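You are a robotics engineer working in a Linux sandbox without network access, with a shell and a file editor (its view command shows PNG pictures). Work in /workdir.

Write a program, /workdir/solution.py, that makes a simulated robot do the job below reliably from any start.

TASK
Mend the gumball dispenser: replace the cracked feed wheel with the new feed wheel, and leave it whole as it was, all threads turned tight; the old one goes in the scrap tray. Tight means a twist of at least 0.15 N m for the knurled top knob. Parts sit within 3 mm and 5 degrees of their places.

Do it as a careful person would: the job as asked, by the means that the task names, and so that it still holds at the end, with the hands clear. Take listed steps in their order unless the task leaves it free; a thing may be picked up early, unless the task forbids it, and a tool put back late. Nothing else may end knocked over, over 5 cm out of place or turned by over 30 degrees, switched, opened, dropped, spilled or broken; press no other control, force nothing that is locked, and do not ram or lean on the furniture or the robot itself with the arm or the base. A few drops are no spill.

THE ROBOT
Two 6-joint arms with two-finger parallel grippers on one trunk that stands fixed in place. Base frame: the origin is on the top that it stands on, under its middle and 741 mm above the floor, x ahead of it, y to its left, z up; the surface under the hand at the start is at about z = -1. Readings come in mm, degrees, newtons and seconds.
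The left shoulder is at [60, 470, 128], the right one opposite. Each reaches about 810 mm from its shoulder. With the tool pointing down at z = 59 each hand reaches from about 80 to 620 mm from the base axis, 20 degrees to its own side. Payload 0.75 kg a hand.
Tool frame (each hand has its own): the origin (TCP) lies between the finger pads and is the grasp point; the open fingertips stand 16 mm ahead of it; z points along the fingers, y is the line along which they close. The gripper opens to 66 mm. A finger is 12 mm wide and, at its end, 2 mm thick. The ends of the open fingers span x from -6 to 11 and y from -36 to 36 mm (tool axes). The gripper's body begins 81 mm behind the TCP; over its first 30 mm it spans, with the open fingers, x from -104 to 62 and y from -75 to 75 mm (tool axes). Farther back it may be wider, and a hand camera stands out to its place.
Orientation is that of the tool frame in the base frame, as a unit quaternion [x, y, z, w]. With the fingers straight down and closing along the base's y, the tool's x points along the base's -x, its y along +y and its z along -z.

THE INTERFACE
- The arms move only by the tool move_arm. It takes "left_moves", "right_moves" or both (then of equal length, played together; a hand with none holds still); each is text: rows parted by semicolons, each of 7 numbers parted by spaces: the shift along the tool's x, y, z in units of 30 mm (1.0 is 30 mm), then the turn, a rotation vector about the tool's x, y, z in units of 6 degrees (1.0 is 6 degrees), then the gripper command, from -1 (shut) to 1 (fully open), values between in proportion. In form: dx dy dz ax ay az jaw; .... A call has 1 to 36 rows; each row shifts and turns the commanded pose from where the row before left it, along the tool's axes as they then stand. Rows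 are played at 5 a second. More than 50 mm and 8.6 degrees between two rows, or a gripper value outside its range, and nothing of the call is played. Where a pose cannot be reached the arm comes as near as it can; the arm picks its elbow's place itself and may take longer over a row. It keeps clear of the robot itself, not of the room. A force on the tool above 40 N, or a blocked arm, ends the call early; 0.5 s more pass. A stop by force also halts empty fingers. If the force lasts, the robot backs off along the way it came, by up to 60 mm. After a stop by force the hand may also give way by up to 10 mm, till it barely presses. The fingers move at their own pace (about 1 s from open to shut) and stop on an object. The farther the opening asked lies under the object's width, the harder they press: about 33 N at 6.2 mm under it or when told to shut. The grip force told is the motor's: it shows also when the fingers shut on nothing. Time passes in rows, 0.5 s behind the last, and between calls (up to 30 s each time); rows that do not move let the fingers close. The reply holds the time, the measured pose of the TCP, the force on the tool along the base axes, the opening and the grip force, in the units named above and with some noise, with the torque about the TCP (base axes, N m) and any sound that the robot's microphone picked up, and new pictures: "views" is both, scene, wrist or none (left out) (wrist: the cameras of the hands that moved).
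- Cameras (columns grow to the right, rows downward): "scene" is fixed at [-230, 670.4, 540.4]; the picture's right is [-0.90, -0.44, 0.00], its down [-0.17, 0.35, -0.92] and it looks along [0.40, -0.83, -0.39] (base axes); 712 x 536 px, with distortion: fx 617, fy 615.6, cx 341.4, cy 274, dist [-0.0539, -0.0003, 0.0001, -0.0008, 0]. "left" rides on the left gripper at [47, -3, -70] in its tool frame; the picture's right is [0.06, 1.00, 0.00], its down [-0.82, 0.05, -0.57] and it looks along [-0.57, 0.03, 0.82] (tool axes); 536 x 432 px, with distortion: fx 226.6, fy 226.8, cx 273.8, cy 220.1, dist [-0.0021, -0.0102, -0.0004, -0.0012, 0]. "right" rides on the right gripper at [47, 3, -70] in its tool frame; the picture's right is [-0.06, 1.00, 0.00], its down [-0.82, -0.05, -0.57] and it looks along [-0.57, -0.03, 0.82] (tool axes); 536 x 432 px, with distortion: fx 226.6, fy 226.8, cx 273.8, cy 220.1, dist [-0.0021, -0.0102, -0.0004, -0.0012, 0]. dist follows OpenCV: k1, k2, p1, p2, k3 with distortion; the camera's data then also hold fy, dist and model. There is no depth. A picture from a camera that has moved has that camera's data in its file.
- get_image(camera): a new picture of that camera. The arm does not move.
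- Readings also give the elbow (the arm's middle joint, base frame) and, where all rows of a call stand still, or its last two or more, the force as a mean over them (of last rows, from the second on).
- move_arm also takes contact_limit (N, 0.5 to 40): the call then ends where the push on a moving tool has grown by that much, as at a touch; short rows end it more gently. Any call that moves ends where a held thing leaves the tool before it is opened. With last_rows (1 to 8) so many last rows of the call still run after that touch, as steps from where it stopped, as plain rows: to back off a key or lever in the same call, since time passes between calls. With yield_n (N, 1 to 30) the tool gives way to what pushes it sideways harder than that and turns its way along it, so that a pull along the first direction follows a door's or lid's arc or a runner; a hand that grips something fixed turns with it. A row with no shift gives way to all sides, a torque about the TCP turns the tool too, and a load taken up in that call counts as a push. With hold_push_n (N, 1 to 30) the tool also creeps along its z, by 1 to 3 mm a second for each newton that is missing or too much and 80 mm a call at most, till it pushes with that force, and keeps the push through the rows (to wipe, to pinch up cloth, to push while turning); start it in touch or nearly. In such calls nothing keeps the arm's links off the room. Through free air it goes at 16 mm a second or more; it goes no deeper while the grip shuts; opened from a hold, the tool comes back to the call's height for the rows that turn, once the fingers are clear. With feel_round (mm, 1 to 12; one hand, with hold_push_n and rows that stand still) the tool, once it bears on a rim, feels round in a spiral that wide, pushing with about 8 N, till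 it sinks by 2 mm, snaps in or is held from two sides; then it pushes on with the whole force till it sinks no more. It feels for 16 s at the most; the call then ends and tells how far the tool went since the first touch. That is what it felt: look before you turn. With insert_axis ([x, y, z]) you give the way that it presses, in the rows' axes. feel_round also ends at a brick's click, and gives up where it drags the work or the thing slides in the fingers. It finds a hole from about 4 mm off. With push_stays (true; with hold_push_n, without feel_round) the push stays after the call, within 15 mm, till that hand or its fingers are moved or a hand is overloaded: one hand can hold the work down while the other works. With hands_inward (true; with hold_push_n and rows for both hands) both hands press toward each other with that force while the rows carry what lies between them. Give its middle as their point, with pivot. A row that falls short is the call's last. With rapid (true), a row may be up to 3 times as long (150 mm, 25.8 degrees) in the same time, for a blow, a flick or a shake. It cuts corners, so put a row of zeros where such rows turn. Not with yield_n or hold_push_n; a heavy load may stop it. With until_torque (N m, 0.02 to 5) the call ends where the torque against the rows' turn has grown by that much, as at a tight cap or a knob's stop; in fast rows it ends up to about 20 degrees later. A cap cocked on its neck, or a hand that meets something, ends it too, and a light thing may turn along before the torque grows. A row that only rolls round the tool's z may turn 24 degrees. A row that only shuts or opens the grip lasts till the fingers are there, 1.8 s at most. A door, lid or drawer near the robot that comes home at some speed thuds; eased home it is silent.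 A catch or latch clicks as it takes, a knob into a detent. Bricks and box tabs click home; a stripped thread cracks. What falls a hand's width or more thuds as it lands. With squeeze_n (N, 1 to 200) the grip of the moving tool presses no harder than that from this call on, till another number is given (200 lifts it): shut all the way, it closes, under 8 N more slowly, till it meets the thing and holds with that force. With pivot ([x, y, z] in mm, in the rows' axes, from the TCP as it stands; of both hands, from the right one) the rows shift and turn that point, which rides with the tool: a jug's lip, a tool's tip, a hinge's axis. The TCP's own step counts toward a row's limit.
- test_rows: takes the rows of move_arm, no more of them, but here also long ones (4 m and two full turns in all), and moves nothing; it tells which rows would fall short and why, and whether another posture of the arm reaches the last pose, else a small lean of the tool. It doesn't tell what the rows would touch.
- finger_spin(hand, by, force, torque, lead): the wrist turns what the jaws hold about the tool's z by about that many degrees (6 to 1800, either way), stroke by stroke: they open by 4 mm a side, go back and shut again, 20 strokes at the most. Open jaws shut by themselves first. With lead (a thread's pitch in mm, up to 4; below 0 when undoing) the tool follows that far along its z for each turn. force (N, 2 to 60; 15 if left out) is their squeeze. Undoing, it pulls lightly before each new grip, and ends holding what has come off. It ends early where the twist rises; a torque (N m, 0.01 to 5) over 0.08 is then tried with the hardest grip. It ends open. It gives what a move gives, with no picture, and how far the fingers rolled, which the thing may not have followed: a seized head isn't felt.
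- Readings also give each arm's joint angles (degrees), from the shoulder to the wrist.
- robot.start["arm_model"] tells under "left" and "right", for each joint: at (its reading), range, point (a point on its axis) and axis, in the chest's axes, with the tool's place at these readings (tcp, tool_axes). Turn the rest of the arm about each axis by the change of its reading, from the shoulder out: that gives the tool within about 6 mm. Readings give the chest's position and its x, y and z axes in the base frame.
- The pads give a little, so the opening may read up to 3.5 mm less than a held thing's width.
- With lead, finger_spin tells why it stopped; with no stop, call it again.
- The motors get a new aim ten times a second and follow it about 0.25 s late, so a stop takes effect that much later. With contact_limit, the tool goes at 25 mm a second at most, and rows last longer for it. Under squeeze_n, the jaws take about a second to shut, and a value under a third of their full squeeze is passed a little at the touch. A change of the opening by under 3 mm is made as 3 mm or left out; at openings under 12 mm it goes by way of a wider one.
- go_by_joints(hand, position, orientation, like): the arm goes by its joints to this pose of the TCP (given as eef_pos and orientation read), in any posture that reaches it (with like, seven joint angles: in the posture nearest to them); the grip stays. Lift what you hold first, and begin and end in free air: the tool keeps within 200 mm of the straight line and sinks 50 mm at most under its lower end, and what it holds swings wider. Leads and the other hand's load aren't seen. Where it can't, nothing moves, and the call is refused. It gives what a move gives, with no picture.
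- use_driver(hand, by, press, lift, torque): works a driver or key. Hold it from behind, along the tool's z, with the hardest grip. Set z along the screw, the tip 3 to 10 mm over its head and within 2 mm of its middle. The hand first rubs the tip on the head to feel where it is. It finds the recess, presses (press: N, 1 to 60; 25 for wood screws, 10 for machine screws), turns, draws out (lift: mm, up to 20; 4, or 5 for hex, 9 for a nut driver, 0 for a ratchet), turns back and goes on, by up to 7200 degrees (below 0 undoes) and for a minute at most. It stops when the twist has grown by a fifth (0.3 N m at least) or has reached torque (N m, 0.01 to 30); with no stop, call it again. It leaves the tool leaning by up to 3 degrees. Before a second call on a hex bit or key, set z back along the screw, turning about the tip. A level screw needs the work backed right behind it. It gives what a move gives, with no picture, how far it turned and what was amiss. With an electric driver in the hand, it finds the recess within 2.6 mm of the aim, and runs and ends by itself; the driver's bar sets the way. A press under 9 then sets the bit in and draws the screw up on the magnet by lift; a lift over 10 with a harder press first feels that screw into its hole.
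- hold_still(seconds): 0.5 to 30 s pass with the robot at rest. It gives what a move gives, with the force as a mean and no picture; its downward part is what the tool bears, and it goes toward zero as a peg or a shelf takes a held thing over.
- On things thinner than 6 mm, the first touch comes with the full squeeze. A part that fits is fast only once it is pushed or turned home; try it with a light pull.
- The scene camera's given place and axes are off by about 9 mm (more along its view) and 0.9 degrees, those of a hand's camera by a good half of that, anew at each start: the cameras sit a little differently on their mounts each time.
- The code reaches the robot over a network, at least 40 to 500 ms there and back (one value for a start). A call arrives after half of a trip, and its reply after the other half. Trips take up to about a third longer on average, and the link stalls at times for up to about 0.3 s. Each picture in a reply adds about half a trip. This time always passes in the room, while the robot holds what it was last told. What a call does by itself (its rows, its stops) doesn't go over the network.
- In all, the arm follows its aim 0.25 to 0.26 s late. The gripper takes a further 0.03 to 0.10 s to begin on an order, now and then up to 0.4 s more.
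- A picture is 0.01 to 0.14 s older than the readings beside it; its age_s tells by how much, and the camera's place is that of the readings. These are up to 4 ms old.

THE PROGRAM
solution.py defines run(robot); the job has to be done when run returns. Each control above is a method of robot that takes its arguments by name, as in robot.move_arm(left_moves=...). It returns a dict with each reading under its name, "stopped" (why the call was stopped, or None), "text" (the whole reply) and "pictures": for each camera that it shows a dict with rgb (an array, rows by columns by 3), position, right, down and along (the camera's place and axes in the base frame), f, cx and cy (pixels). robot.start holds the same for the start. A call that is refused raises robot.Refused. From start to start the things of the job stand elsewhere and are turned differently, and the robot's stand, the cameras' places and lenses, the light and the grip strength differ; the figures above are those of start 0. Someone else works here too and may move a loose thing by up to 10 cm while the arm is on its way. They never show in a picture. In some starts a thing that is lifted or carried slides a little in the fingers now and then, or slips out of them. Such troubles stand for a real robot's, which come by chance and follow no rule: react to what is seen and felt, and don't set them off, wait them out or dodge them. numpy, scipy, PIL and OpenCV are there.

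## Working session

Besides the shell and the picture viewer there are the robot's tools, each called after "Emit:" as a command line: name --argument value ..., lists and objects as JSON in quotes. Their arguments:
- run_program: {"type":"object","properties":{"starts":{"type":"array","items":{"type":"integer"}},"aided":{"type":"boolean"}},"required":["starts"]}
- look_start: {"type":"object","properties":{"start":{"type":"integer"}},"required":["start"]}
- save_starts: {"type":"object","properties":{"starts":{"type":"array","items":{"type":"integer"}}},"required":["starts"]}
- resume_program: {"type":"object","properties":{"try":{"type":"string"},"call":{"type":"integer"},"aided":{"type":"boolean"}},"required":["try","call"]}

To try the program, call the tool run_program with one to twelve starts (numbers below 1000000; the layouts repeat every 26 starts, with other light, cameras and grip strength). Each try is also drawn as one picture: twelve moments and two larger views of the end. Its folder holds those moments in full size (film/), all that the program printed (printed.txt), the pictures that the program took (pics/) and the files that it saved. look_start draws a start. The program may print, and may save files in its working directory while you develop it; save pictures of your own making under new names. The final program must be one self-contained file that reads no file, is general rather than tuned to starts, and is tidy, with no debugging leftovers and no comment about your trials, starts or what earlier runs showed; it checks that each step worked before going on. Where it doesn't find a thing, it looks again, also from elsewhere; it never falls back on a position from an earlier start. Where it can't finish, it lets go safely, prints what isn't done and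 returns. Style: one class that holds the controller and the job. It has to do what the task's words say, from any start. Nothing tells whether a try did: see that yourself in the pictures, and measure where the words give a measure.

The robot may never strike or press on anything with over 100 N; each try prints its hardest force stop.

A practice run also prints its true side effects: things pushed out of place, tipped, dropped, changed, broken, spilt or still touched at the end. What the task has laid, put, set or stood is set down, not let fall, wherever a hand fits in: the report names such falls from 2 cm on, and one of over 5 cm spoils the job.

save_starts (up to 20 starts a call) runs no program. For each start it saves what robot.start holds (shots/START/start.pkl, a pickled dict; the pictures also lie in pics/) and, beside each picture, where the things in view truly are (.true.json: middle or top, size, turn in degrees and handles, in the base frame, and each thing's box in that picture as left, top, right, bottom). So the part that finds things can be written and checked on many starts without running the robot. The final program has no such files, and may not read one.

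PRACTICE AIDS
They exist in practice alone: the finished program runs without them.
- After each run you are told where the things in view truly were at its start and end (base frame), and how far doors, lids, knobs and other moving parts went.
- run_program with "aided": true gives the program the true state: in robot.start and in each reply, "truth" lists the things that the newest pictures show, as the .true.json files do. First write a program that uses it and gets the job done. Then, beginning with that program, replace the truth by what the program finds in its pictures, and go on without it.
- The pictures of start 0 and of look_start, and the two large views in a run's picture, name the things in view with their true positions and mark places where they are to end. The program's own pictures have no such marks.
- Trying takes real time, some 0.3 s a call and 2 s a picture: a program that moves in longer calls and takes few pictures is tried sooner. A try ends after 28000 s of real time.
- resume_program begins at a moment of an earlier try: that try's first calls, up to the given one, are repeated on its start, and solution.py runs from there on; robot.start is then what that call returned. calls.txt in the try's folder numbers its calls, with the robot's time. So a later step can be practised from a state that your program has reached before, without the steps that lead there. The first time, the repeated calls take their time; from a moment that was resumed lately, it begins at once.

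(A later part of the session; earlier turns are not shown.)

View /tmp/m.png

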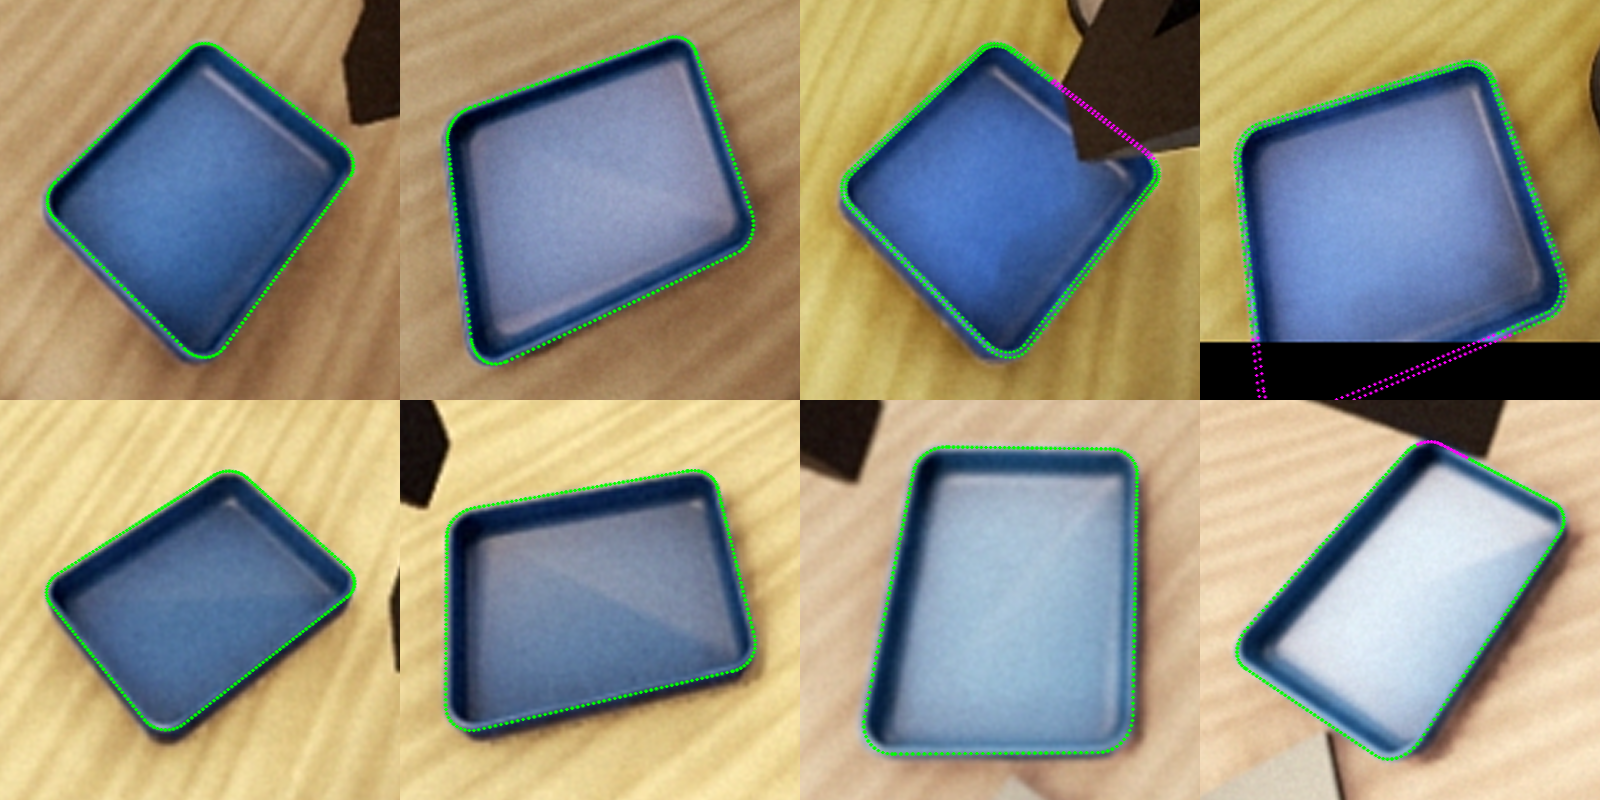

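```bash
cd /workdir && ls -la . src dev cache runs | head -120
```

```text
.:
total 76
drwxr-xr-x  9 agent agent  4096 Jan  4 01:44 .
drwxr-xr-x 22 root  root   4096 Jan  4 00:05 ..
drwxr-xr-x  2 agent agent  4096 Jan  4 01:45 cache
drwxr-xr-x  2 agent agent  4096 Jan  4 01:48 dev
drwxr-xr-x  2 agent agent  4096 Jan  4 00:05 pics
drwxr-xr-x 27 agent agent  4096 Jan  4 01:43 runs
drwxr-xr-x 42 agent agent  4096 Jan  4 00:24 shots
-rw-r--r--  1 agent agent 29671 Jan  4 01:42 solution.py
drwxr-xr-x  2 agent agent  4096 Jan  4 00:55 src
drwxr-xr-x  3 agent agent  4096 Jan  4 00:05 start0
-rw-r--r--  1 agent agent   598 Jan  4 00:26 summ.py

cache:
total 195608
drwxr-xr-x 2 agent agent     4096 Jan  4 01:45 .
drwxr-xr-x 9 agent agent     4096 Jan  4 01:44 ..
-rw-r--r-- 1 agent agent 16688978 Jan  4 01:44 27.pkl
-rw-r--r-- 1 agent agent 16688959 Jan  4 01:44 28.pkl
-rw-r--r-- 1 agent agent 16688959 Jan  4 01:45 29.pkl
-rw-r--r-- 1 agent agent 16688959 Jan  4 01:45 30.pkl
-rw-r--r-- 1 agent agent 16688978 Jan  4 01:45 31.pkl
-rw-r--r-- 1 agent agent 16688959 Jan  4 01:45 33.pkl
-rw-r--r-- 1 agent agent 16688978 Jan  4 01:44 34.pkl
-rw-r--r-- 1 agent agent 16688959 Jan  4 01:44 37.pkl
-rw-r--r-- 1 agent agent 16688959 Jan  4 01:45 39.pkl
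-rw-r--r-- 1 agent agent 16688959 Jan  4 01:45 40.pkl
-rw-r--r-- 1 agent agent 16688959 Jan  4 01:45 42.pkl
-rw-r--r-- 1 agent agent 16688978 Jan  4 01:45 46.pkl

dev:
total 160
drwxr-xr-x 2 agent agent 4096 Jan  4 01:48 .
drwxr-xr-x 9 agent agent 4096 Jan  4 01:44 ..
-rw-r--r-- 1 agent agent 1160 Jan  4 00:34 a2.py
-rw-r--r-- 1 agent agent  748 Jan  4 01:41 a3.py
-rw-r--r-- 1 agent agent 1079 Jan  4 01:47 a4.py
-rw-r--r-- 1 agent agent  580 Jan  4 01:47 a5.py
-rw-r--r-- 1 agent agent 4311 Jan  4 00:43 ba.py
-rw-r--r-- 1 agent agent 4002 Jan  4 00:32 base.py
-rw-r--r-- 1 agent agent  654 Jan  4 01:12 build.py
-rw-r--r-- 1 agent agent 1885 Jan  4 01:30 dbg.py
-rw-r--r-- 1 agent agent 1234 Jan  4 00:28 e1.py
-rw-r--r-- 1 agent agent 2104 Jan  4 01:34 e10.py
-rw-r--r-- 1 agent agent  152 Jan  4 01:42 e11.py
-rw-r--r-- 1 agent agent  605 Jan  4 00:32 e2.py
-rw-r--r-- 1 agent agent 1112 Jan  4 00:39 e3.py
-rw-r--r-- 1 agent agent 2017 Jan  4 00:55 e4.py
-rw-r--r-- 1 agent agent 1802 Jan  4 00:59 e5.py
-rw-r--r-- 1 agent agent 1731 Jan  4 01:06 e6.py
-rw-r--r-- 1 agent agent  749 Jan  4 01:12 e7.py
-rw-r--r-- 1 agent agent 2136 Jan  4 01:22 e8.py
-rw-r--r-- 1 agent agent 1513 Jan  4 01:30 e9.py
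-rw-r--r-- 1 agent agent 2412 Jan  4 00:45 fitk.py
-rw-r--r-- 1 agent agent 3788 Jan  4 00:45 fitk2.py
-rw-r--r-- 1 agent agent  924 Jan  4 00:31 mont.py
-rwxr-xr-x 1 agent agent  180 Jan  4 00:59 out.sh
-rw-r--r-- 1 agent agent 1013 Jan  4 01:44 prep.py
-rw-r--r-- 1 agent agent 1635 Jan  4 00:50 t1.py
-rw-r--r-- 1 agent agent  518 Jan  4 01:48 t10.py
-rw-r--r-- 1 agent agent 1128 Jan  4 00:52 t2.py
-rw-r--r-- 1 agent agent 1271 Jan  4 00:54 t3.py
-rw-r--r-- 1 agent agent  560 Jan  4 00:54 t4.py
-rw-r--r-- 1 agent agent  721 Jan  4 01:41 t5.py
-rw-r--r-- 1 agent agent 2010 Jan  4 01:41 t6.py
-rw-r--r-- 1 agent agent 2435 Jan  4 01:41 t7.py
-rw-r--r-- 1 agent agent  612 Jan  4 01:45 t8.py
-rw-r--r-- 1 agent agent  533 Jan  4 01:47 t9.py
-rw-r--r-- 1 agent agent 1219 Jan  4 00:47 t_cal.py
-rw-r--r-- 1 agent agent 5385 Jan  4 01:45 tools.py

runs:
total 108
drwxr-xr-x 27 agent agent 4096 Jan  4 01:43 .
drwxr-xr-x  9 agent agent 4096 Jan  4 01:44 ..
drwxr-xr-x  4 agent agent 4096 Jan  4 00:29 003_start0
drwxr-xr-x  4 agent agent 4096 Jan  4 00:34 004_start0
drwxr-xr-x  4 agent agent 4096 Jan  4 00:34 004_start4
drwxr-xr-x  4 agent agent 4096 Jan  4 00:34 004_start7
drwxr-xr-x  4 agent agent 4096 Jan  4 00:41 005_start0
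drwxr-xr-x  4 agent agent 4096 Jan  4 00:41 005_start6
drwxr-xr-x  4 agent agent 4096 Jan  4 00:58 006_start0
drwxr-xr-x  4 agent agent 4096 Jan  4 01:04 007_start0
drwxr-xr-x  4 agent agent 4096 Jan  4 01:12 008_start0
drwxr-xr-x  4 agent agent 4096 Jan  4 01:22 009_start0
drwxr-xr-x  4 agent agent 4096 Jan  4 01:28 010_start0
drwxr-xr-x  4 agent agent 4096 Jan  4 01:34 011_start0
drwxr-xr-x  4 agent agent 4096 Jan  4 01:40 012_start0
drwxr-xr-x  4 agent agent 4096 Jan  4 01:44 013_start27
drwxr-xr-x  4 agent agent 4096 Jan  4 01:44 013_start28
drwxr-xr-x  4 agent agent 4096 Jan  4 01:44 013_start29
drwxr-xr-x  4 agent agent 4096 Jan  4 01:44 013_start30
drwxr-xr-x  4 agent agent 4096 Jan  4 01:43 013_start31
drwxr-xr-x  4 agent agent 4096 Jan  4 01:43 013_start33
drwxr-xr-x  4 agent agent 4096 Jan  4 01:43 013_start34
drwxr-xr-x  4 agent agent 4096 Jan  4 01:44 013_start37
drwxr-xr-x  4 agent agent 4096 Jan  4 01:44 013_start39
drwxr-xr-x  4 agent agent 4096 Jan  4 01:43 013_start40
drwxr-xr-x  4 agent agent 4096 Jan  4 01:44 013_start42
drwxr-xr-x  4 agent agent 4096 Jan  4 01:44 013_start46

src:
total 52
drwxr-xr-x 2 agent agent  4096 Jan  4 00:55 .
drwxr-xr-x 9 agent agent  4096 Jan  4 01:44 ..
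-rw-r--r-- 1 agent agent  4455 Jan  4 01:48 1kin.py
-rw-r--r-- 1 agent agent  7228 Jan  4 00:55 2cal.py
-rw-r--r-- 1 agent agent 12259 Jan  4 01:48 3vis.py
-rw-r--r-- 1 agent agent  2740 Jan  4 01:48 4parts.py
-rw-r--r-- 1 agent agent  8561 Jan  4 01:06 6arm.py
```

```bash
cd /workdir && cat src/1kin.py src/2cal.py
```

```text
"""Mend the gumball dispenser: take it apart, swap the feed wheel, and build it up again.

Lengths are in mm, angles in degrees, and places in the robot's base frame.
"""
import itertools
from types import SimpleNamespace

import cv2
import numpy as np
from scipy import ndimage, signal
from scipy.spatial.transform import Rotation

# ---------------------------------------------------------------------------------- kinematics

HANDS = ("left", "right")
SIDE = {"left": 1, "right": -1}
SHOULDER = {hand: np.array([60.0, 470.0 * SIDE[hand], 128.1]) for hand in HANDS}
UPPER_ARM, UPPER_ARM_CRANK, FOREARM, WRIST_TO_TCP = 305.85, 11.227, 300.0, 199.75
JOINT_LOW = np.array([-170, -70, 17, -100, 14, -168])
JOINT_HIGH = np.array([170, 66, 160, 100, 123, 168])
DEAD_BAND = np.array([0.08, 0.82, 0.33, 0.13, 0.12, 0.08])  # how far friction keeps a joint behind
UP = np.array([0.0, 0.0, 1.0])


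def turn(vector):
    """Rotation matrix of a rotation vector."""
    return cv2.Rodrigues(np.radians(np.asarray(vector, float)))[0]


def turn_vector(matrix):
    return Rotation.from_matrix(matrix).as_rotvec(degrees=True)


def about(axis, angle):
    """Rotation matrices for any array of angles."""
    cross, angle = np.cross(np.eye(3), axis), np.radians(angle)[..., None, None]
    return np.eye(3) + np.sin(angle) * cross + (1 - np.cos(angle)) * (cross @ cross)


def about_y(angle):
    return about([0, 1, 0], angle)


def about_z(angle):
    return about([0, 0, 1], angle)


def unit(vector):
    return vector / np.linalg.norm(vector, axis=-1, keepdims=True)


def wrap(angle, period=360):
    return (angle + period / 2) % period - period / 2


def bearing(vector):
    return np.degrees(np.arctan2(vector[..., 1], vector[..., 0]))


def heading(azimuth):
    return about_z(azimuth)[..., 0]


def lean(axes):
    """Angle between the z of these axes and the upright."""
    return np.degrees(np.arccos(np.clip(axes[..., 2, 2], -1, 1)))


def apart(a, b):
    """Level distance between places."""
    return np.linalg.norm(np.asarray(a)[..., :2] - np.asarray(b)[..., :2], axis=-1)


def tool_axes(azimuth, tilt, roll=0):
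    """Axes of a tool that points down, then is raised by `tilt` toward `azimuth`."""
    return about_z(azimuth) @ about_y(180 - tilt) @ about_z(roll)


def arm_points(hand, q):
    """Elbow, wrist, TCP and tool axes at the joint angles q."""
    q = np.moveaxis(q, -1, 0)
    waist = about_z(q[0])
    forearm = waist @ about_y(q[1] + q[2])
    axes = forearm @ about_z(q[3]) @ about_y(q[4]) @ about_z(q[5])
    elbow = SHOULDER[hand] + UPPER_ARM * (waist @ about_y(q[1] + UPPER_ARM_CRANK))[..., 2]
    wrist = elbow + FOREARM * forearm[..., 2]
    return elbow, wrist, wrist + WRIST_TO_TCP * axes[..., 2], axes


def forward(hand, q):
    return arm_points(hand, q)[2:]


def inverse(hand, place, axes):
    """Joint angles for a tool pose; beyond reach, those of the stretched arm."""
    wrist = place - WRIST_TO_TCP * axes[..., 2] - SHOULDER[hand]
    span = np.linalg.norm(wrist, axis=-1)
    slope = np.degrees(np.arccos(wrist[..., 2] / span))
    lift, bend = (np.degrees(np.arccos(np.clip((a * a + span * span - b * b) / (2 * a * span), -1, 1)))
                  for a, b in ((UPPER_ARM, FOREARM), (FOREARM, UPPER_ARM)))
    waist, shoulder = bearing(wrist), slope - lift - UPPER_ARM_CRANK
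    rest = about_y(-slope - bend) @ about_z(-waist) @ axes
    return np.stack([waist, shoulder, slope + bend - shoulder, bearing(rest[..., 2]), lean(rest),
                     bearing(rest[..., 2, :] * [-1, 1, 0])], axis=-1)


def joint_margin(q):
    return np.minimum(q - JOINT_LOW, JOINT_HIGH - q).min(axis=-1)


def slopes(function, x, step=1e-3):
    """A vector function's value and its Jacobian."""
    value = function(x)
    return value, np.stack([(function(x + step * e) - value) / step for e in np.eye(len(x))], axis=1)


def read_pose(reading, hand):
    return np.array(reading[hand + "_eef_pos"]), Rotation.from_quat(reading[hand + "_orientation"]).as_matrix()


def read_joints(reading, hand):
    """The motors' angles, sharpened with the finer reading of the TCP's place."""
    mirror = -SIDE[hand]
    q = np.delete(reading[hand + "_joint angles"], 2) * [mirror, 1, 1, mirror, 1, mirror]
    place, jacobian = slopes(lambda angles: forward(hand, angles)[0], q)
    miss = np.array(reading[hand + "_eef_pos"]) - place
    return q + jacobian.T @ np.linalg.solve(jacobian @ jacobian.T + 12 * np.eye(3), miss)


# ------------------------------------------------------------------- cameras and self-calibration

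FINGER_CORNER = np.array([-2.1, 33.0, 15.65])  # inner corner of an open fingertip, tool frame
FINGER_HULL = np.array([[-2.1, 0, 15.7], [6.5, 0, 15.7], [6.5, 2.5, 15.7], [-18, 0, -75],
                        [22, 0, -50], [22, 16, -40], [25, 20, -55], [-18, 20, -75],
                        [25, 10, -46], [25, 30, -46], [25, 30, -62], [25, 10, -62]])
CALIBRATION_SPREAD = np.array([0.01, 0.3, 0.4, 3, 3, 3, 6, 6, 6, 0.6, 0.6, 0.6])


def project(picture, camera, points):
    """Pixels of points, seen by a camera given as (place, axes)."""
    local = (points - camera[0]) @ camera[1]
    depth = np.maximum(local[..., 2], 1e-3)
    x, y = (np.clip(local[..., i] / depth, -1.45, 1.45) for i in (0, 1))
    k1, k2, p1, p2, k3 = picture["dist"]
    r2 = x * x + y * y
    gain = 1 + r2 * (k1 + r2 * (k2 + r2 * k3))
    return np.stack([picture["cx"] + picture["f"] * (x * gain + 2 * p1 * x * y + p2 * (r2 + 2 * x * x)),
                     picture["cy"] + picture["fy"] * (y * gain + p1 * (r2 + 2 * y * y) + 2 * p2 * x * y)], -1)


def sight_lines(picture, pixels):
    """Unit directions of pixels in the camera's axes."""
    lens = np.array([[picture["f"], 0, picture["cx"]], [0, picture["fy"], picture["cy"]], [0, 0, 1]])
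    flat = cv2.undistortPoints(np.asarray(pixels, float).reshape(-1, 1, 2), lens, np.asarray(picture["dist"], float))
    return unit(np.c_[flat[:, 0], np.ones(len(flat))])


def sample(image, pixels):
    """Interpolated values of an image; zero outside it."""
    flat = pixels.reshape(-1, 2).astype(np.float32)
    padded = np.resize(flat, (len(flat) // 1000 + 1, 1000, 2))
    values = cv2.remap(image, padded, None, cv2.INTER_LINEAR)
    return values.reshape(-1, *image.shape[2:])[:len(flat)].reshape(pixels.shape[:-1] + image.shape[2:])


def told_camera(picture):
    axes = np.c_[picture["right"], picture["down"], picture["along"]]
    return np.asarray(picture["position"], float), Rotation.from_matrix(axes).as_matrix()


def camera_mount(nominal, calibration):
    return nominal[0] + calibration[6:9], turn(calibration[9:]) @ nominal[1]


def hand_camera(hand, q, nominal, calibration):
    place, axes = forward(hand, q + calibration[:6])
    shift, mount = camera_mount(nominal, calibration)
    return place + axes @ shift, axes @ mount


def find_fingers(pictures):
    """The open fingers stay dark in all pictures: their mask and the pixels of their tip corners."""
    grey = np.array([p["rgb"].mean(axis=2) for p in pictures], np.float32)
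    bright = np.sort(grey, axis=0)[len(grey) // 2:].mean(axis=0)
    rows, columns = bright.shape
    middle = bright[rows // 3:2 * rows // 3, columns // 5:4 * columns // 5]
    dark = ndimage.binary_opening(bright < np.mean(np.percentile(middle, [8, 70])) - 8, iterations=2)
    labels = ndimage.label(dark)[0]
    mask, corners = np.zeros(dark.shape, bool), []
    for inward, half in ((1, labels[rows // 2:, :columns // 2]), (-1, labels[rows // 2:, columns // 2:])):
        finger = labels == np.bincount(half[half > 0]).argmax()
        mask |= finger
        span = np.flatnonzero(finger[:3 * rows // 4, columns // 5:4 * columns // 5].any(axis=1))
        edge = []
        for row in span:
            last = np.flatnonzero(finger[row])[::inward][-1]
            strip = bright[row, last + inward * np.arange(-3, 6)]
            share = np.clip((strip[-2:].mean() - strip) / max(strip[-2:].mean() - strip[:2].min(), 1), 0, 1)
            edge.append(last + inward * (share.sum() - 3.5))
        edge = np.array(edge)
        row = span[np.argmax(ndimage.median_filter(inward * edge + 0.12 * span, 7))]
        for _ in range(2):
            tip, side = (np.polyfit(span[near], edge[near], 1)
                         for near in (abs(span - row + 8.5) < 6.5, abs(span - row - 22) < 19))
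            row = np.clip(np.roots(tip - side)[0], row - 3, row + 3)
        corners.append([np.polyval(side, row), row])
    return ndimage.binary_dilation(ndimage.binary_fill_holes(mask), iterations=4), np.array(corners)


def finger_mask(picture, mount, width):
    """The pixels that the fingers cover at an opening."""
    mask = np.zeros(picture["rgb"].shape[:2], np.uint8)
    for side in (-1, 1):
        local = ((FINGER_HULL + [0, width / 2, 0]) * [1, side, 1] - mount[0]) @ mount[1]
        pixels = local[:, :2] / np.maximum(local[:, 2:], 1) * picture["f"] + [picture["cx"], picture["cy"]]
        for piece in (pixels[:8], pixels[8:]):
            cv2.fillConvexPoly(mask, cv2.convexHull(pixels.round().astype(np.int32)), 1)
    return ndimage.binary_dilation(mask, iterations=3)


def match_features(pictures, fingers):
    """Features that two pictures share: the pictures' numbers and the two sight lines."""
    sift = cv2.SIFT_create(1800, contrastThreshold=0.012, enable_precise_upscale=True)
    free = (~ndimage.binary_dilation(fingers, iterations=4)).astype(np.uint8)
    lines, marks = [], []
    for picture in pictures:
        keys, mark = sift.detectAndCompute(cv2.cvtColor(picture["rgb"], cv2.COLOR_RGB2GRAY), free)
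        lines.append(sight_lines(picture, [key.pt for key in keys]))
        marks.append(np.sqrt(mark / mark.sum(axis=1, keepdims=True)))
    found = []
    for i, j in itertools.combinations(range(len(pictures)), 2):
        unlike = 1 - marks[i] @ marks[j].T
        best, two = unlike.argmin(axis=1), np.partition(unlike, 1, axis=1)
        sure = np.flatnonzero(two[:, 0] < 0.55 * two[:, 1])
        if len(sure) >= 12:
            found.append((np.full(len(sure), i), np.full(len(sure), j), lines[i][sure], lines[j][best[sure]]))
    return [np.concatenate(column) for column in zip(*found)]


def calibrate(hand, views, nominal, fingers, corners):
    """Joint offsets and camera mount errors that make the sight lines of shared features meet.

    Also gives the number of features that agree with them.
    """
    first, second, lines_a, lines_b = match_features([v.picture for v in views], fingers)
    tips = FINGER_CORNER * [[1, -1, 1], [1, 1, 1]]
    picture = views[0].picture

    def misses(calibration):
        places, axes = map(np.array, zip(*(hand_camera(hand, v.q, nominal, calibration) for v in views)))
        a, b = np.einsum("nij,nj->ni", axes[first], lines_a), np.einsum("nij,nj->ni", axes[second], lines_b)
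        base = places[second] - places[first]
        across_a, across_b = np.cross(base, a), np.cross(base, b)
        gap = (across_a * b).sum(axis=1) / np.sqrt((across_a ** 2 + across_b ** 2).sum(axis=1) + 1)
        tip_miss = project(picture, camera_mount(nominal, calibration), tips) - corners
        return np.r_[gap * picture["f"], tip_miss.ravel() * 5, calibration / CALIBRATION_SPREAD]

    calibration, count = np.zeros(12), len(first)
    for scale in (16, 8, 8, 4, 4, 2, 2, 1, 1, 0.6, 0.6, 0.5, 0.5, 0.5, 0.5, 0.5):
        miss, jacobian = slopes(misses, calibration)
        weight = np.ones(len(miss))
        weight[:count] = 0.7 / scale / (1 + (miss[:count] / (1.5 * scale)) ** 2)
        calibration -= np.linalg.lstsq(jacobian * weight[:, None], miss * weight, rcond=None)[0]
    return calibration, int((np.abs(miss[:count]) < 0.5).sum())
```

```bash
cd /workdir && cat src/3vis.py src/4parts.py
```

```text
# ------------------------------------------------------------------- fitting shapes to pictures


def make_shape(solids, rings, walls=(), holes=(), ball=None, sides=(0, 0), period=0):
    """A turned part, told by radius and height over its foot.

    solids: opaque cross-sections; rings: (r, z) edges, the plainest first; walls: (r, z0, z1) cylinders;
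    holes: (distance, bearing, r, z) off-centre circles; ball: (r, z of middle, z0, z1);
    sides: half lengths of straight pieces that make the rings rounded rectangles;
    period: the turn after which it looks the same, or 0 if it is round.
    """
    section = np.zeros((1200, 320), np.uint8)
    for solid in solids:
        cv2.fillPoly(section, [np.round((np.array(solid) + [0, 20]) * 4).astype(np.int32)], 1)
    return SimpleNamespace(section=cv2.erode(section, np.ones((3, 3))) > 0, rings=rings, walls=walls,
                           holes=holes, ball=ball, sides=sides, period=period)


def circle(middle, radius, first=(1, 0, 0), second=(0, 1, 0)):
    angle = np.linspace(0, 2 * np.pi, int(12 + 2.2 * radius), endpoint=False)[:, None]
    return (middle + radius * (np.cos(angle) * first + np.sin(angle) * second),
            np.cos(angle) * second - np.sin(angle) * first)


def ring(shape, radius, z):
    points, along = circle(z * UP, radius)
    edges = [(points + np.sign(points + 1e-6) * [*shape.sides, 0], along)]
    for axis, side in itertools.product((0, 1), (-1, 1)):
        ticks = np.arange(-shape.sides[axis], shape.sides[axis], 2.5)[:, None] * np.eye(3)[axis]
        out = side * (shape.sides[1 - axis] + radius) * np.eye(3)[1 - axis]
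        edges.append((z * UP + out + ticks, np.tile(np.eye(3)[axis], (len(ticks), 1))))
    return tuple(map(np.vstack, zip(*edges)))


def outline(shape, eye, holes=True):
    """Points and directions of the edges that show from `eye`, all in the part's frame."""
    edges = [ring(shape, r, z) for r, z in shape.rings]
    if holes:
        edges += [circle(far * heading(angle) + z * UP, r) for far, angle, r, z in shape.holes]
    for r, low, high in shape.walls:
        heights = np.linspace(low + 1, high - 1, min(30, int((high - low) / 1.3)))[:, None] * UP
        if np.hypot(*eye[:2]) > 1.5 * r:
            for side in (-1, 1):
                angle = bearing(eye) + side * np.degrees(np.arccos(r / np.hypot(*eye[:2])))
                edges.append((r * heading(angle) + heights, np.tile(UP, (len(heights), 1))))
    if shape.ball:
        r, z, low, high = shape.ball
        toward = eye - z * UP
        share, level = r * r / (toward @ toward), unit(np.cross(toward, UP))
        if share < 1:
            points, along = circle(z * UP + share * toward, r * np.sqrt(1 - share), level, np.cross(level, unit(toward)))
            keep = (points[:, 2] > low) & (points[:, 2] < high)
            edges.append((points[keep], along[keep]))
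    points, along = map(np.vstack, zip(*edges))
    ray = points[:, None] + unit(eye - points)[:, None] * (np.linspace(0.8, 11, 60) ** 2)[:, None]
    hidden = shape.section[np.clip((ray[..., 2] + 20) * 4 + 0.5, 0, 1199).astype(int),
                           np.minimum(np.hypot(ray[..., 0], ray[..., 1]) * 4 + 0.5, 319).astype(int)].any(axis=1)
    return points[~hidden], along[~hidden]


def edge_grain(image):
    """Direction of the edges as a doubled angle, of length near 1 where they are clear."""
    dx, dy = (cv2.Sobel(image, -1, *order, scale=1 / 8) for order in ((1, 0), (0, 1)))
    xx, yy, xy = (dx * dx).sum(axis=2), (dy * dy).sum(axis=2), (dx * dy).sum(axis=2)
    return np.dstack([xx - yy, 2 * xy]) / (xx + yy + 40)[..., None]


def make_view(picture, camera, blocked):
    """A picture with its camera, its usable pixels and the direction of its edges."""
    image = cv2.GaussianBlur(picture["rgb"].astype(np.float32), (0, 0), 0.7)
    usable = np.pad(~blocked[3:-3, 3:-3], 3).astype(np.float32)
    return SimpleNamespace(picture=picture, camera=camera, image=image, usable=usable,
                           grain=edge_grain(image) * usable[..., None])


def seen_edges(shape, view, place, axes, holes=True):
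    """The shape's visible edge points (part frame), their pixels, and their normals in the picture."""
    points, along = outline(shape, (view.camera[0] - place) @ axes, holes)
    pixels = project(view.picture, view.camera, place + points @ axes.T)
    along = project(view.picture, view.camera, place + (points + 0.1 * along) @ axes.T) - pixels
    return points, pixels, unit(along[:, ::-1] * [1, -1] + 1e-9)


def edge_scores(shape, views, place, axes, shifts=np.zeros((1, 3)), holes=True):
    """How well (up to 1) the pictures show the shape's edges, for each shift of its place."""
    total, count, wanted = 0, 0, 0
    for view in views:
        points, _, normal = seen_edges(shape, view, place, axes, holes)
        pixels = project(view.picture, view.camera, place + points @ axes.T + shifts[:, None])
        doubled = np.c_[normal[:, 0] ** 2 - normal[:, 1] ** 2, 2 * normal[:, 0] * normal[:, 1]]
        total = total + (sample(view.grain, pixels) * doubled).sum(axis=(1, 2))
        count = count + sample(view.usable, pixels).sum(axis=1)
        wanted += len(points)
    return total / np.maximum(count, 0.3 * wanted + 1)


def grid(*spans):
    """All shifts for per-axis (reach, step)."""
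    ticks = [np.arange(-round(reach / step), round(reach / step) + 1) * step for reach, step in spans]
    return np.stack(np.meshgrid(*ticks, indexing="ij"), -1).reshape(-1, len(spans)).astype(float)


def edge_offsets(view, pixels, normal, reach):
    """Distance along each normal to the likeliest edge, and a weight for it."""
    steps = np.arange(-reach - 1.5, reach + 1.6, 0.5)
    line = pixels[:, None] + normal[:, None] * steps[:, None]
    sideways = (normal[:, ::-1] * [1, -1])[:, None]
    colours = sum(sample(view.image, line + k * sideways) for k in (-1, 0, 1)) / 3
    light = colours ** 2 / (2 * colours.mean(axis=(1, 2), keepdims=True) + 1)  # blur is even in linear light
    change, steps = np.linalg.norm(light[:, 2:] - light[:, :-2], axis=2), steps[2:-2]
    before, here, after = change[:, :-2], change[:, 1:-1], change[:, 2:]
    merit = (here >= before) * (here > after) * here / (here + 12) * np.exp(-(steps / reach) ** 2)
    best = (np.arange(len(pixels)), merit.argmax(axis=1))
    before, here, after = before[best], here[best], after[best]
    offset = steps[best[1]] + 0.25 * (before - after) / np.minimum(before - 2 * here + after, -1e-6)
    usable = sample(view.usable, line).min(axis=1) > 0.5
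    return np.clip(offset, -reach, reach), usable * (merit[best] > 0) * here ** 2 / (here ** 2 + 60)


def fit(shape, views, place, axes, spread, holes=True, reaches=(5, 4, 3, 2, 2, 1.5, 1.5)):
    """Pull a pose onto the pictures' edges. `spread`: how far each shift and turn may be off."""
    def posed(change):
        return place + change[:3], turn(change[3:]) @ axes

    change, stiffness = np.zeros(6), np.diag(1 / np.maximum(spread, 1e-4))
    for reach in reaches:
        rows, wanted = [stiffness], [-stiffness @ change]
        for view in views:
            points, pixels, normal = seen_edges(shape, view, *posed(change), holes)
            offset, weight = edge_offsets(view, pixels, normal, reach)
            weight = weight / (1 + (offset / (0.5 * reach)) ** 2)

            def across(trial):
                at, turned = posed(trial)
                return (project(view.picture, view.camera, at + points @ turned.T) * normal).sum(axis=1)

            rows.append(slopes(across, change)[1] * weight[:, None])
            wanted.append(offset * weight)
        change = change + np.linalg.lstsq(np.vstack(rows), np.concatenate(wanted), rcond=None)[0]
    return posed(change)



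def match(shape, views, place, axes, reach=9.0, rise=2.0):
    """The best upright pose of a shape near a guess, with its score."""
    shifts = grid((reach, 1.5), (reach, 1.5), (rise, 2))
    place = place + shifts[edge_scores(shape, views, place, axes, shifts, holes=False).argmax()]
    spread = [9, 9, max(rise, 0.3), 0, 0, 5]
    place, axes = fit(shape, views, place, axes, spread, holes=False)
    if shape.holes:
        turns = about_z(np.arange(0, shape.period, 4.0)) @ axes
        axes = max(turns, key=lambda turned: edge_scores(shape, views, place, turned)[0])
        place, axes = fit(shape, views, place, axes, spread, reaches=(3, 2, 1.5, 1.5))
    return SimpleNamespace(place=place, axes=axes, score=edge_scores(shape, views, place, axes)[0])


# ------------------------------------------------------------------------- the table seen from above

CELL = 2.0
PLAN = np.stack(np.meshgrid(np.arange(-160, 680, CELL), np.arange(-660, 660, CELL), [0.0], indexing="ij"), -1)[:, :, 0]


def on_plan(values, places):
    """Values of a map at places."""
    cells = np.clip((places[..., :2] - PLAN[0, 0, :2]) / CELL + 0.5, 0, np.subtract(values.shape, 1)).astype(int)
    return values[cells[..., 0], cells[..., 1]]


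def plan_view(view, z):
    """A picture laid out on the level plane at height z, and the cells that it covers."""
    coarse = project(view.picture, view.camera, PLAN[::4, ::4] + [1.5 * CELL, 1.5 * CELL, z])
    pixels = cv2.resize(coarse.astype(np.float32), PLAN.shape[1::-1])
    return cv2.remap(view.image, pixels, None, cv2.INTER_LINEAR), cv2.remap(view.usable, pixels, None, 0) > 0.5


def likely_poses(shape, views, z, allowed, count=5):
    """Upright poses at height z, within the allowed cells, where the shape's plainest ring shows best."""
    radius, height = shape.rings[0]
    grain, seen = 0, 0
    for view in views:
        image, covered = plan_view(view, z + height)
        grain = grain + edge_grain(cv2.GaussianBlur(image, (0, 0), 0.8) / 2) @ [1, 1j] * covered
        seen = seen + covered
    grain = grain / (seen + 0.25 * len(views))
    turns = about_z(np.arange(0, shape.period, 6.0) if any(shape.sides) else np.zeros(1))
    points, along = ring(shape, radius, 0)
    votes = []
    for axes in turns:
        kernel = np.zeros((101, 101), complex)
        rows, columns = np.round(50 - (points @ axes.T)[:, :2] / CELL).astype(int).T
        np.add.at(kernel, (rows, columns), ((along @ axes.T)[:, :2] @ [1, 1j]) ** 2)
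        votes.append(signal.fftconvolve(grain, kernel, "same").real * allowed)
    best, poses = np.max(votes, axis=0), []
    for _ in range(count):
        cell = np.unravel_index(best.argmax(), best.shape)
        poses.append((PLAN[cell] + z * UP, turns[np.argmax([vote[cell] for vote in votes])]))
        best[apart(PLAN, PLAN[cell]) < 9] = 0
    return poses


def find(shape, views, heights, allowed):
    """The best match of a shape that stands anywhere in the allowed cells."""
    shifts = grid((4, 2), (4, 2), (0, 1))
    poses = [pose for z in heights for pose in likely_poses(shape, views, z, allowed)]
    poses.sort(key=lambda pose: -edge_scores(shape, views, *pose, shifts, holes=False).max())
    return max((match(shape, views, *pose, reach=4.5) for pose in poses[:3]), key=lambda found: found.score)


def bare_table(views, z):
    """The cells where several pictures agree on the table's grain and colour."""
    def blur(values, sigma):
        return cv2.GaussianBlur(np.asarray(values, np.float32), (0, 0), sigma)

    total, squares = 0, 0
    images, covers = zip(*(plan_view(view, z) for view in views))
    tints = [np.log(image[..., :2] + 12) - np.log(image[..., 2:] + 12) for image in images]
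    middle = apart(PLAN, [280, 0]) < 260
    usual = np.median(np.vstack([tint[covered & middle] for tint, covered in zip(tints, covers)]), axis=0)
    for image, tint, covered in zip(images, tints, covers):
        strength = tint @ usual / (usual @ usual)
        alike = (abs(strength - 1.3) < 0.85) & (np.linalg.norm(tint - strength[..., None] * usual, axis=2) < 0.12)
        alike = ndimage.binary_erosion(covered & alike, iterations=2)
        shade = np.log(image[..., 2] + 12) * alike
        pattern = (blur(shade, 1) / (blur(alike, 1) + 1e-6) - blur(shade, 4) / (blur(alike, 4) + 1e-6)) * alike
        pattern /= np.sqrt(blur(pattern ** 2, 3) + 0.004 ** 2)
        total, squares = total + pattern, squares + pattern ** 2
    return blur(total ** 2 - squares, 4) > 2 + 0.8 * blur(squares, 4)


# ----------------------------------------------------------------------------------- the parts


def tube(inner, outer, low, high):
    return [(inner, low), (outer, low), (outer, high), (inner, high)]


LID_BODY = [(0, 0), (40.4, 0), (40.4, 8), (28, 14), (13, 18), (13, 30), (0, 30)]
KNOB_BODY = [(0, 0), (12, 0), (14, 2), (14, 14), (11, 17.7), (0, 18)]
BASE_BODY = [tube(0, 43, 60, 88), tube(41, 43, 88, 102), tube(0, 3, 88, 228)]
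ROD = [(3, 122, 170), (3, 170, 216)]
SHAPES = {
    "top": make_shape([LID_BODY, np.add(KNOB_BODY, [0, 30])], [(40.45, 8.1), (40.3, 0), (14, 44.1), (11, 47.7)],
                      [(13, 18, 30)]),
    "capped lid": make_shape([LID_BODY, tube(0, 15, 30, 54)], [(40.45, 8.1), (40.3, 0), (13, 18.2)], [(13, 18, 30)]),
    "lid": make_shape([LID_BODY], [(40.45, 8.1), (40.3, 0), (13, 18.2), (13, 30)], [(13, 18, 30)]),
    "knob": make_shape([KNOB_BODY], [(13.95, 13.9), (11.05, 17.6), (13.95, 2)], [(13.95, 2, 14)]),
    "globe": make_shape([], [(36.3, 108), (32.8, 108), (44.8, 0), (48.7, 0)], ball=(60.9, 52.2, 22, 88)),
    "seated globe": make_shape([tube(0, 43, 0, 8), tube(41, 43, 0, 14), tube(0, 15, 0, 30), tube(0, 3, 0, 140)],
                               [(36.3, 108), (32.8, 108), (41, 14)], [(3, 34, 82), (3, 82, 128)],
                               ball=(60.9, 52.2, 30, 88)),
    "plate": make_shape([tube(0, 38.7, 0, 2), tube(0, 14.9, 0, 18)],
                        [(38.72, 2.1), (38.72, 0), (14.9, 2.1), (14.9, 18), (11.17, 18)], [(14.9, 2, 18)],
                        [(26.4, 180, 9.47, 2.1)], period=360),
    "wheel": make_shape([tube(0, 38.66, 1, 8), tube(0, 9.9, 0, 30)],
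                        [(38.66, 8), (38.66, 1), (9.9, 8), (9.9, 29.9), (3.8, 29.9)], [(9.9, 8, 30)],
                        [(24.4, angle, 11.44, 8) for angle in (0, 120, 240)], period=120),
    "base": make_shape(BASE_BODY, [(42.5, 102.5), (41, 102), (41, 88), (43.4, 88.8)], ROD,
                       [(25, 0, 11.68, 88.2)], period=360),
    "base with wheel": make_shape(BASE_BODY + [tube(0, 38.66, 88, 96), tube(0, 9.9, 88, 118)],
                                  [(42.5, 102.5), (41, 102), (38.66, 96), (9.9, 117.9), (43.4, 88.8)],
                                  ROD + [(9.9, 96, 118)], [(24.4, angle, 11.44, 96) for angle in (0, 120, 240)],
                                  period=120),
    "base with plate": make_shape(BASE_BODY + [tube(0, 38.7, 88, 98), tube(0, 14.9, 88, 114), tube(0, 9.9, 88, 118)],
                                  [(42.5, 102.5), (41, 102), (38.72, 98.1), (14.9, 114), (43.4, 88.8)],
                                  ROD + [(14.9, 98, 114)], [(26.4, 180, 9.47, 98.1)], period=360),
    "tray": make_shape([], [(15, 28), (12, 28)], sides=(60, 45), period=180),
}
```

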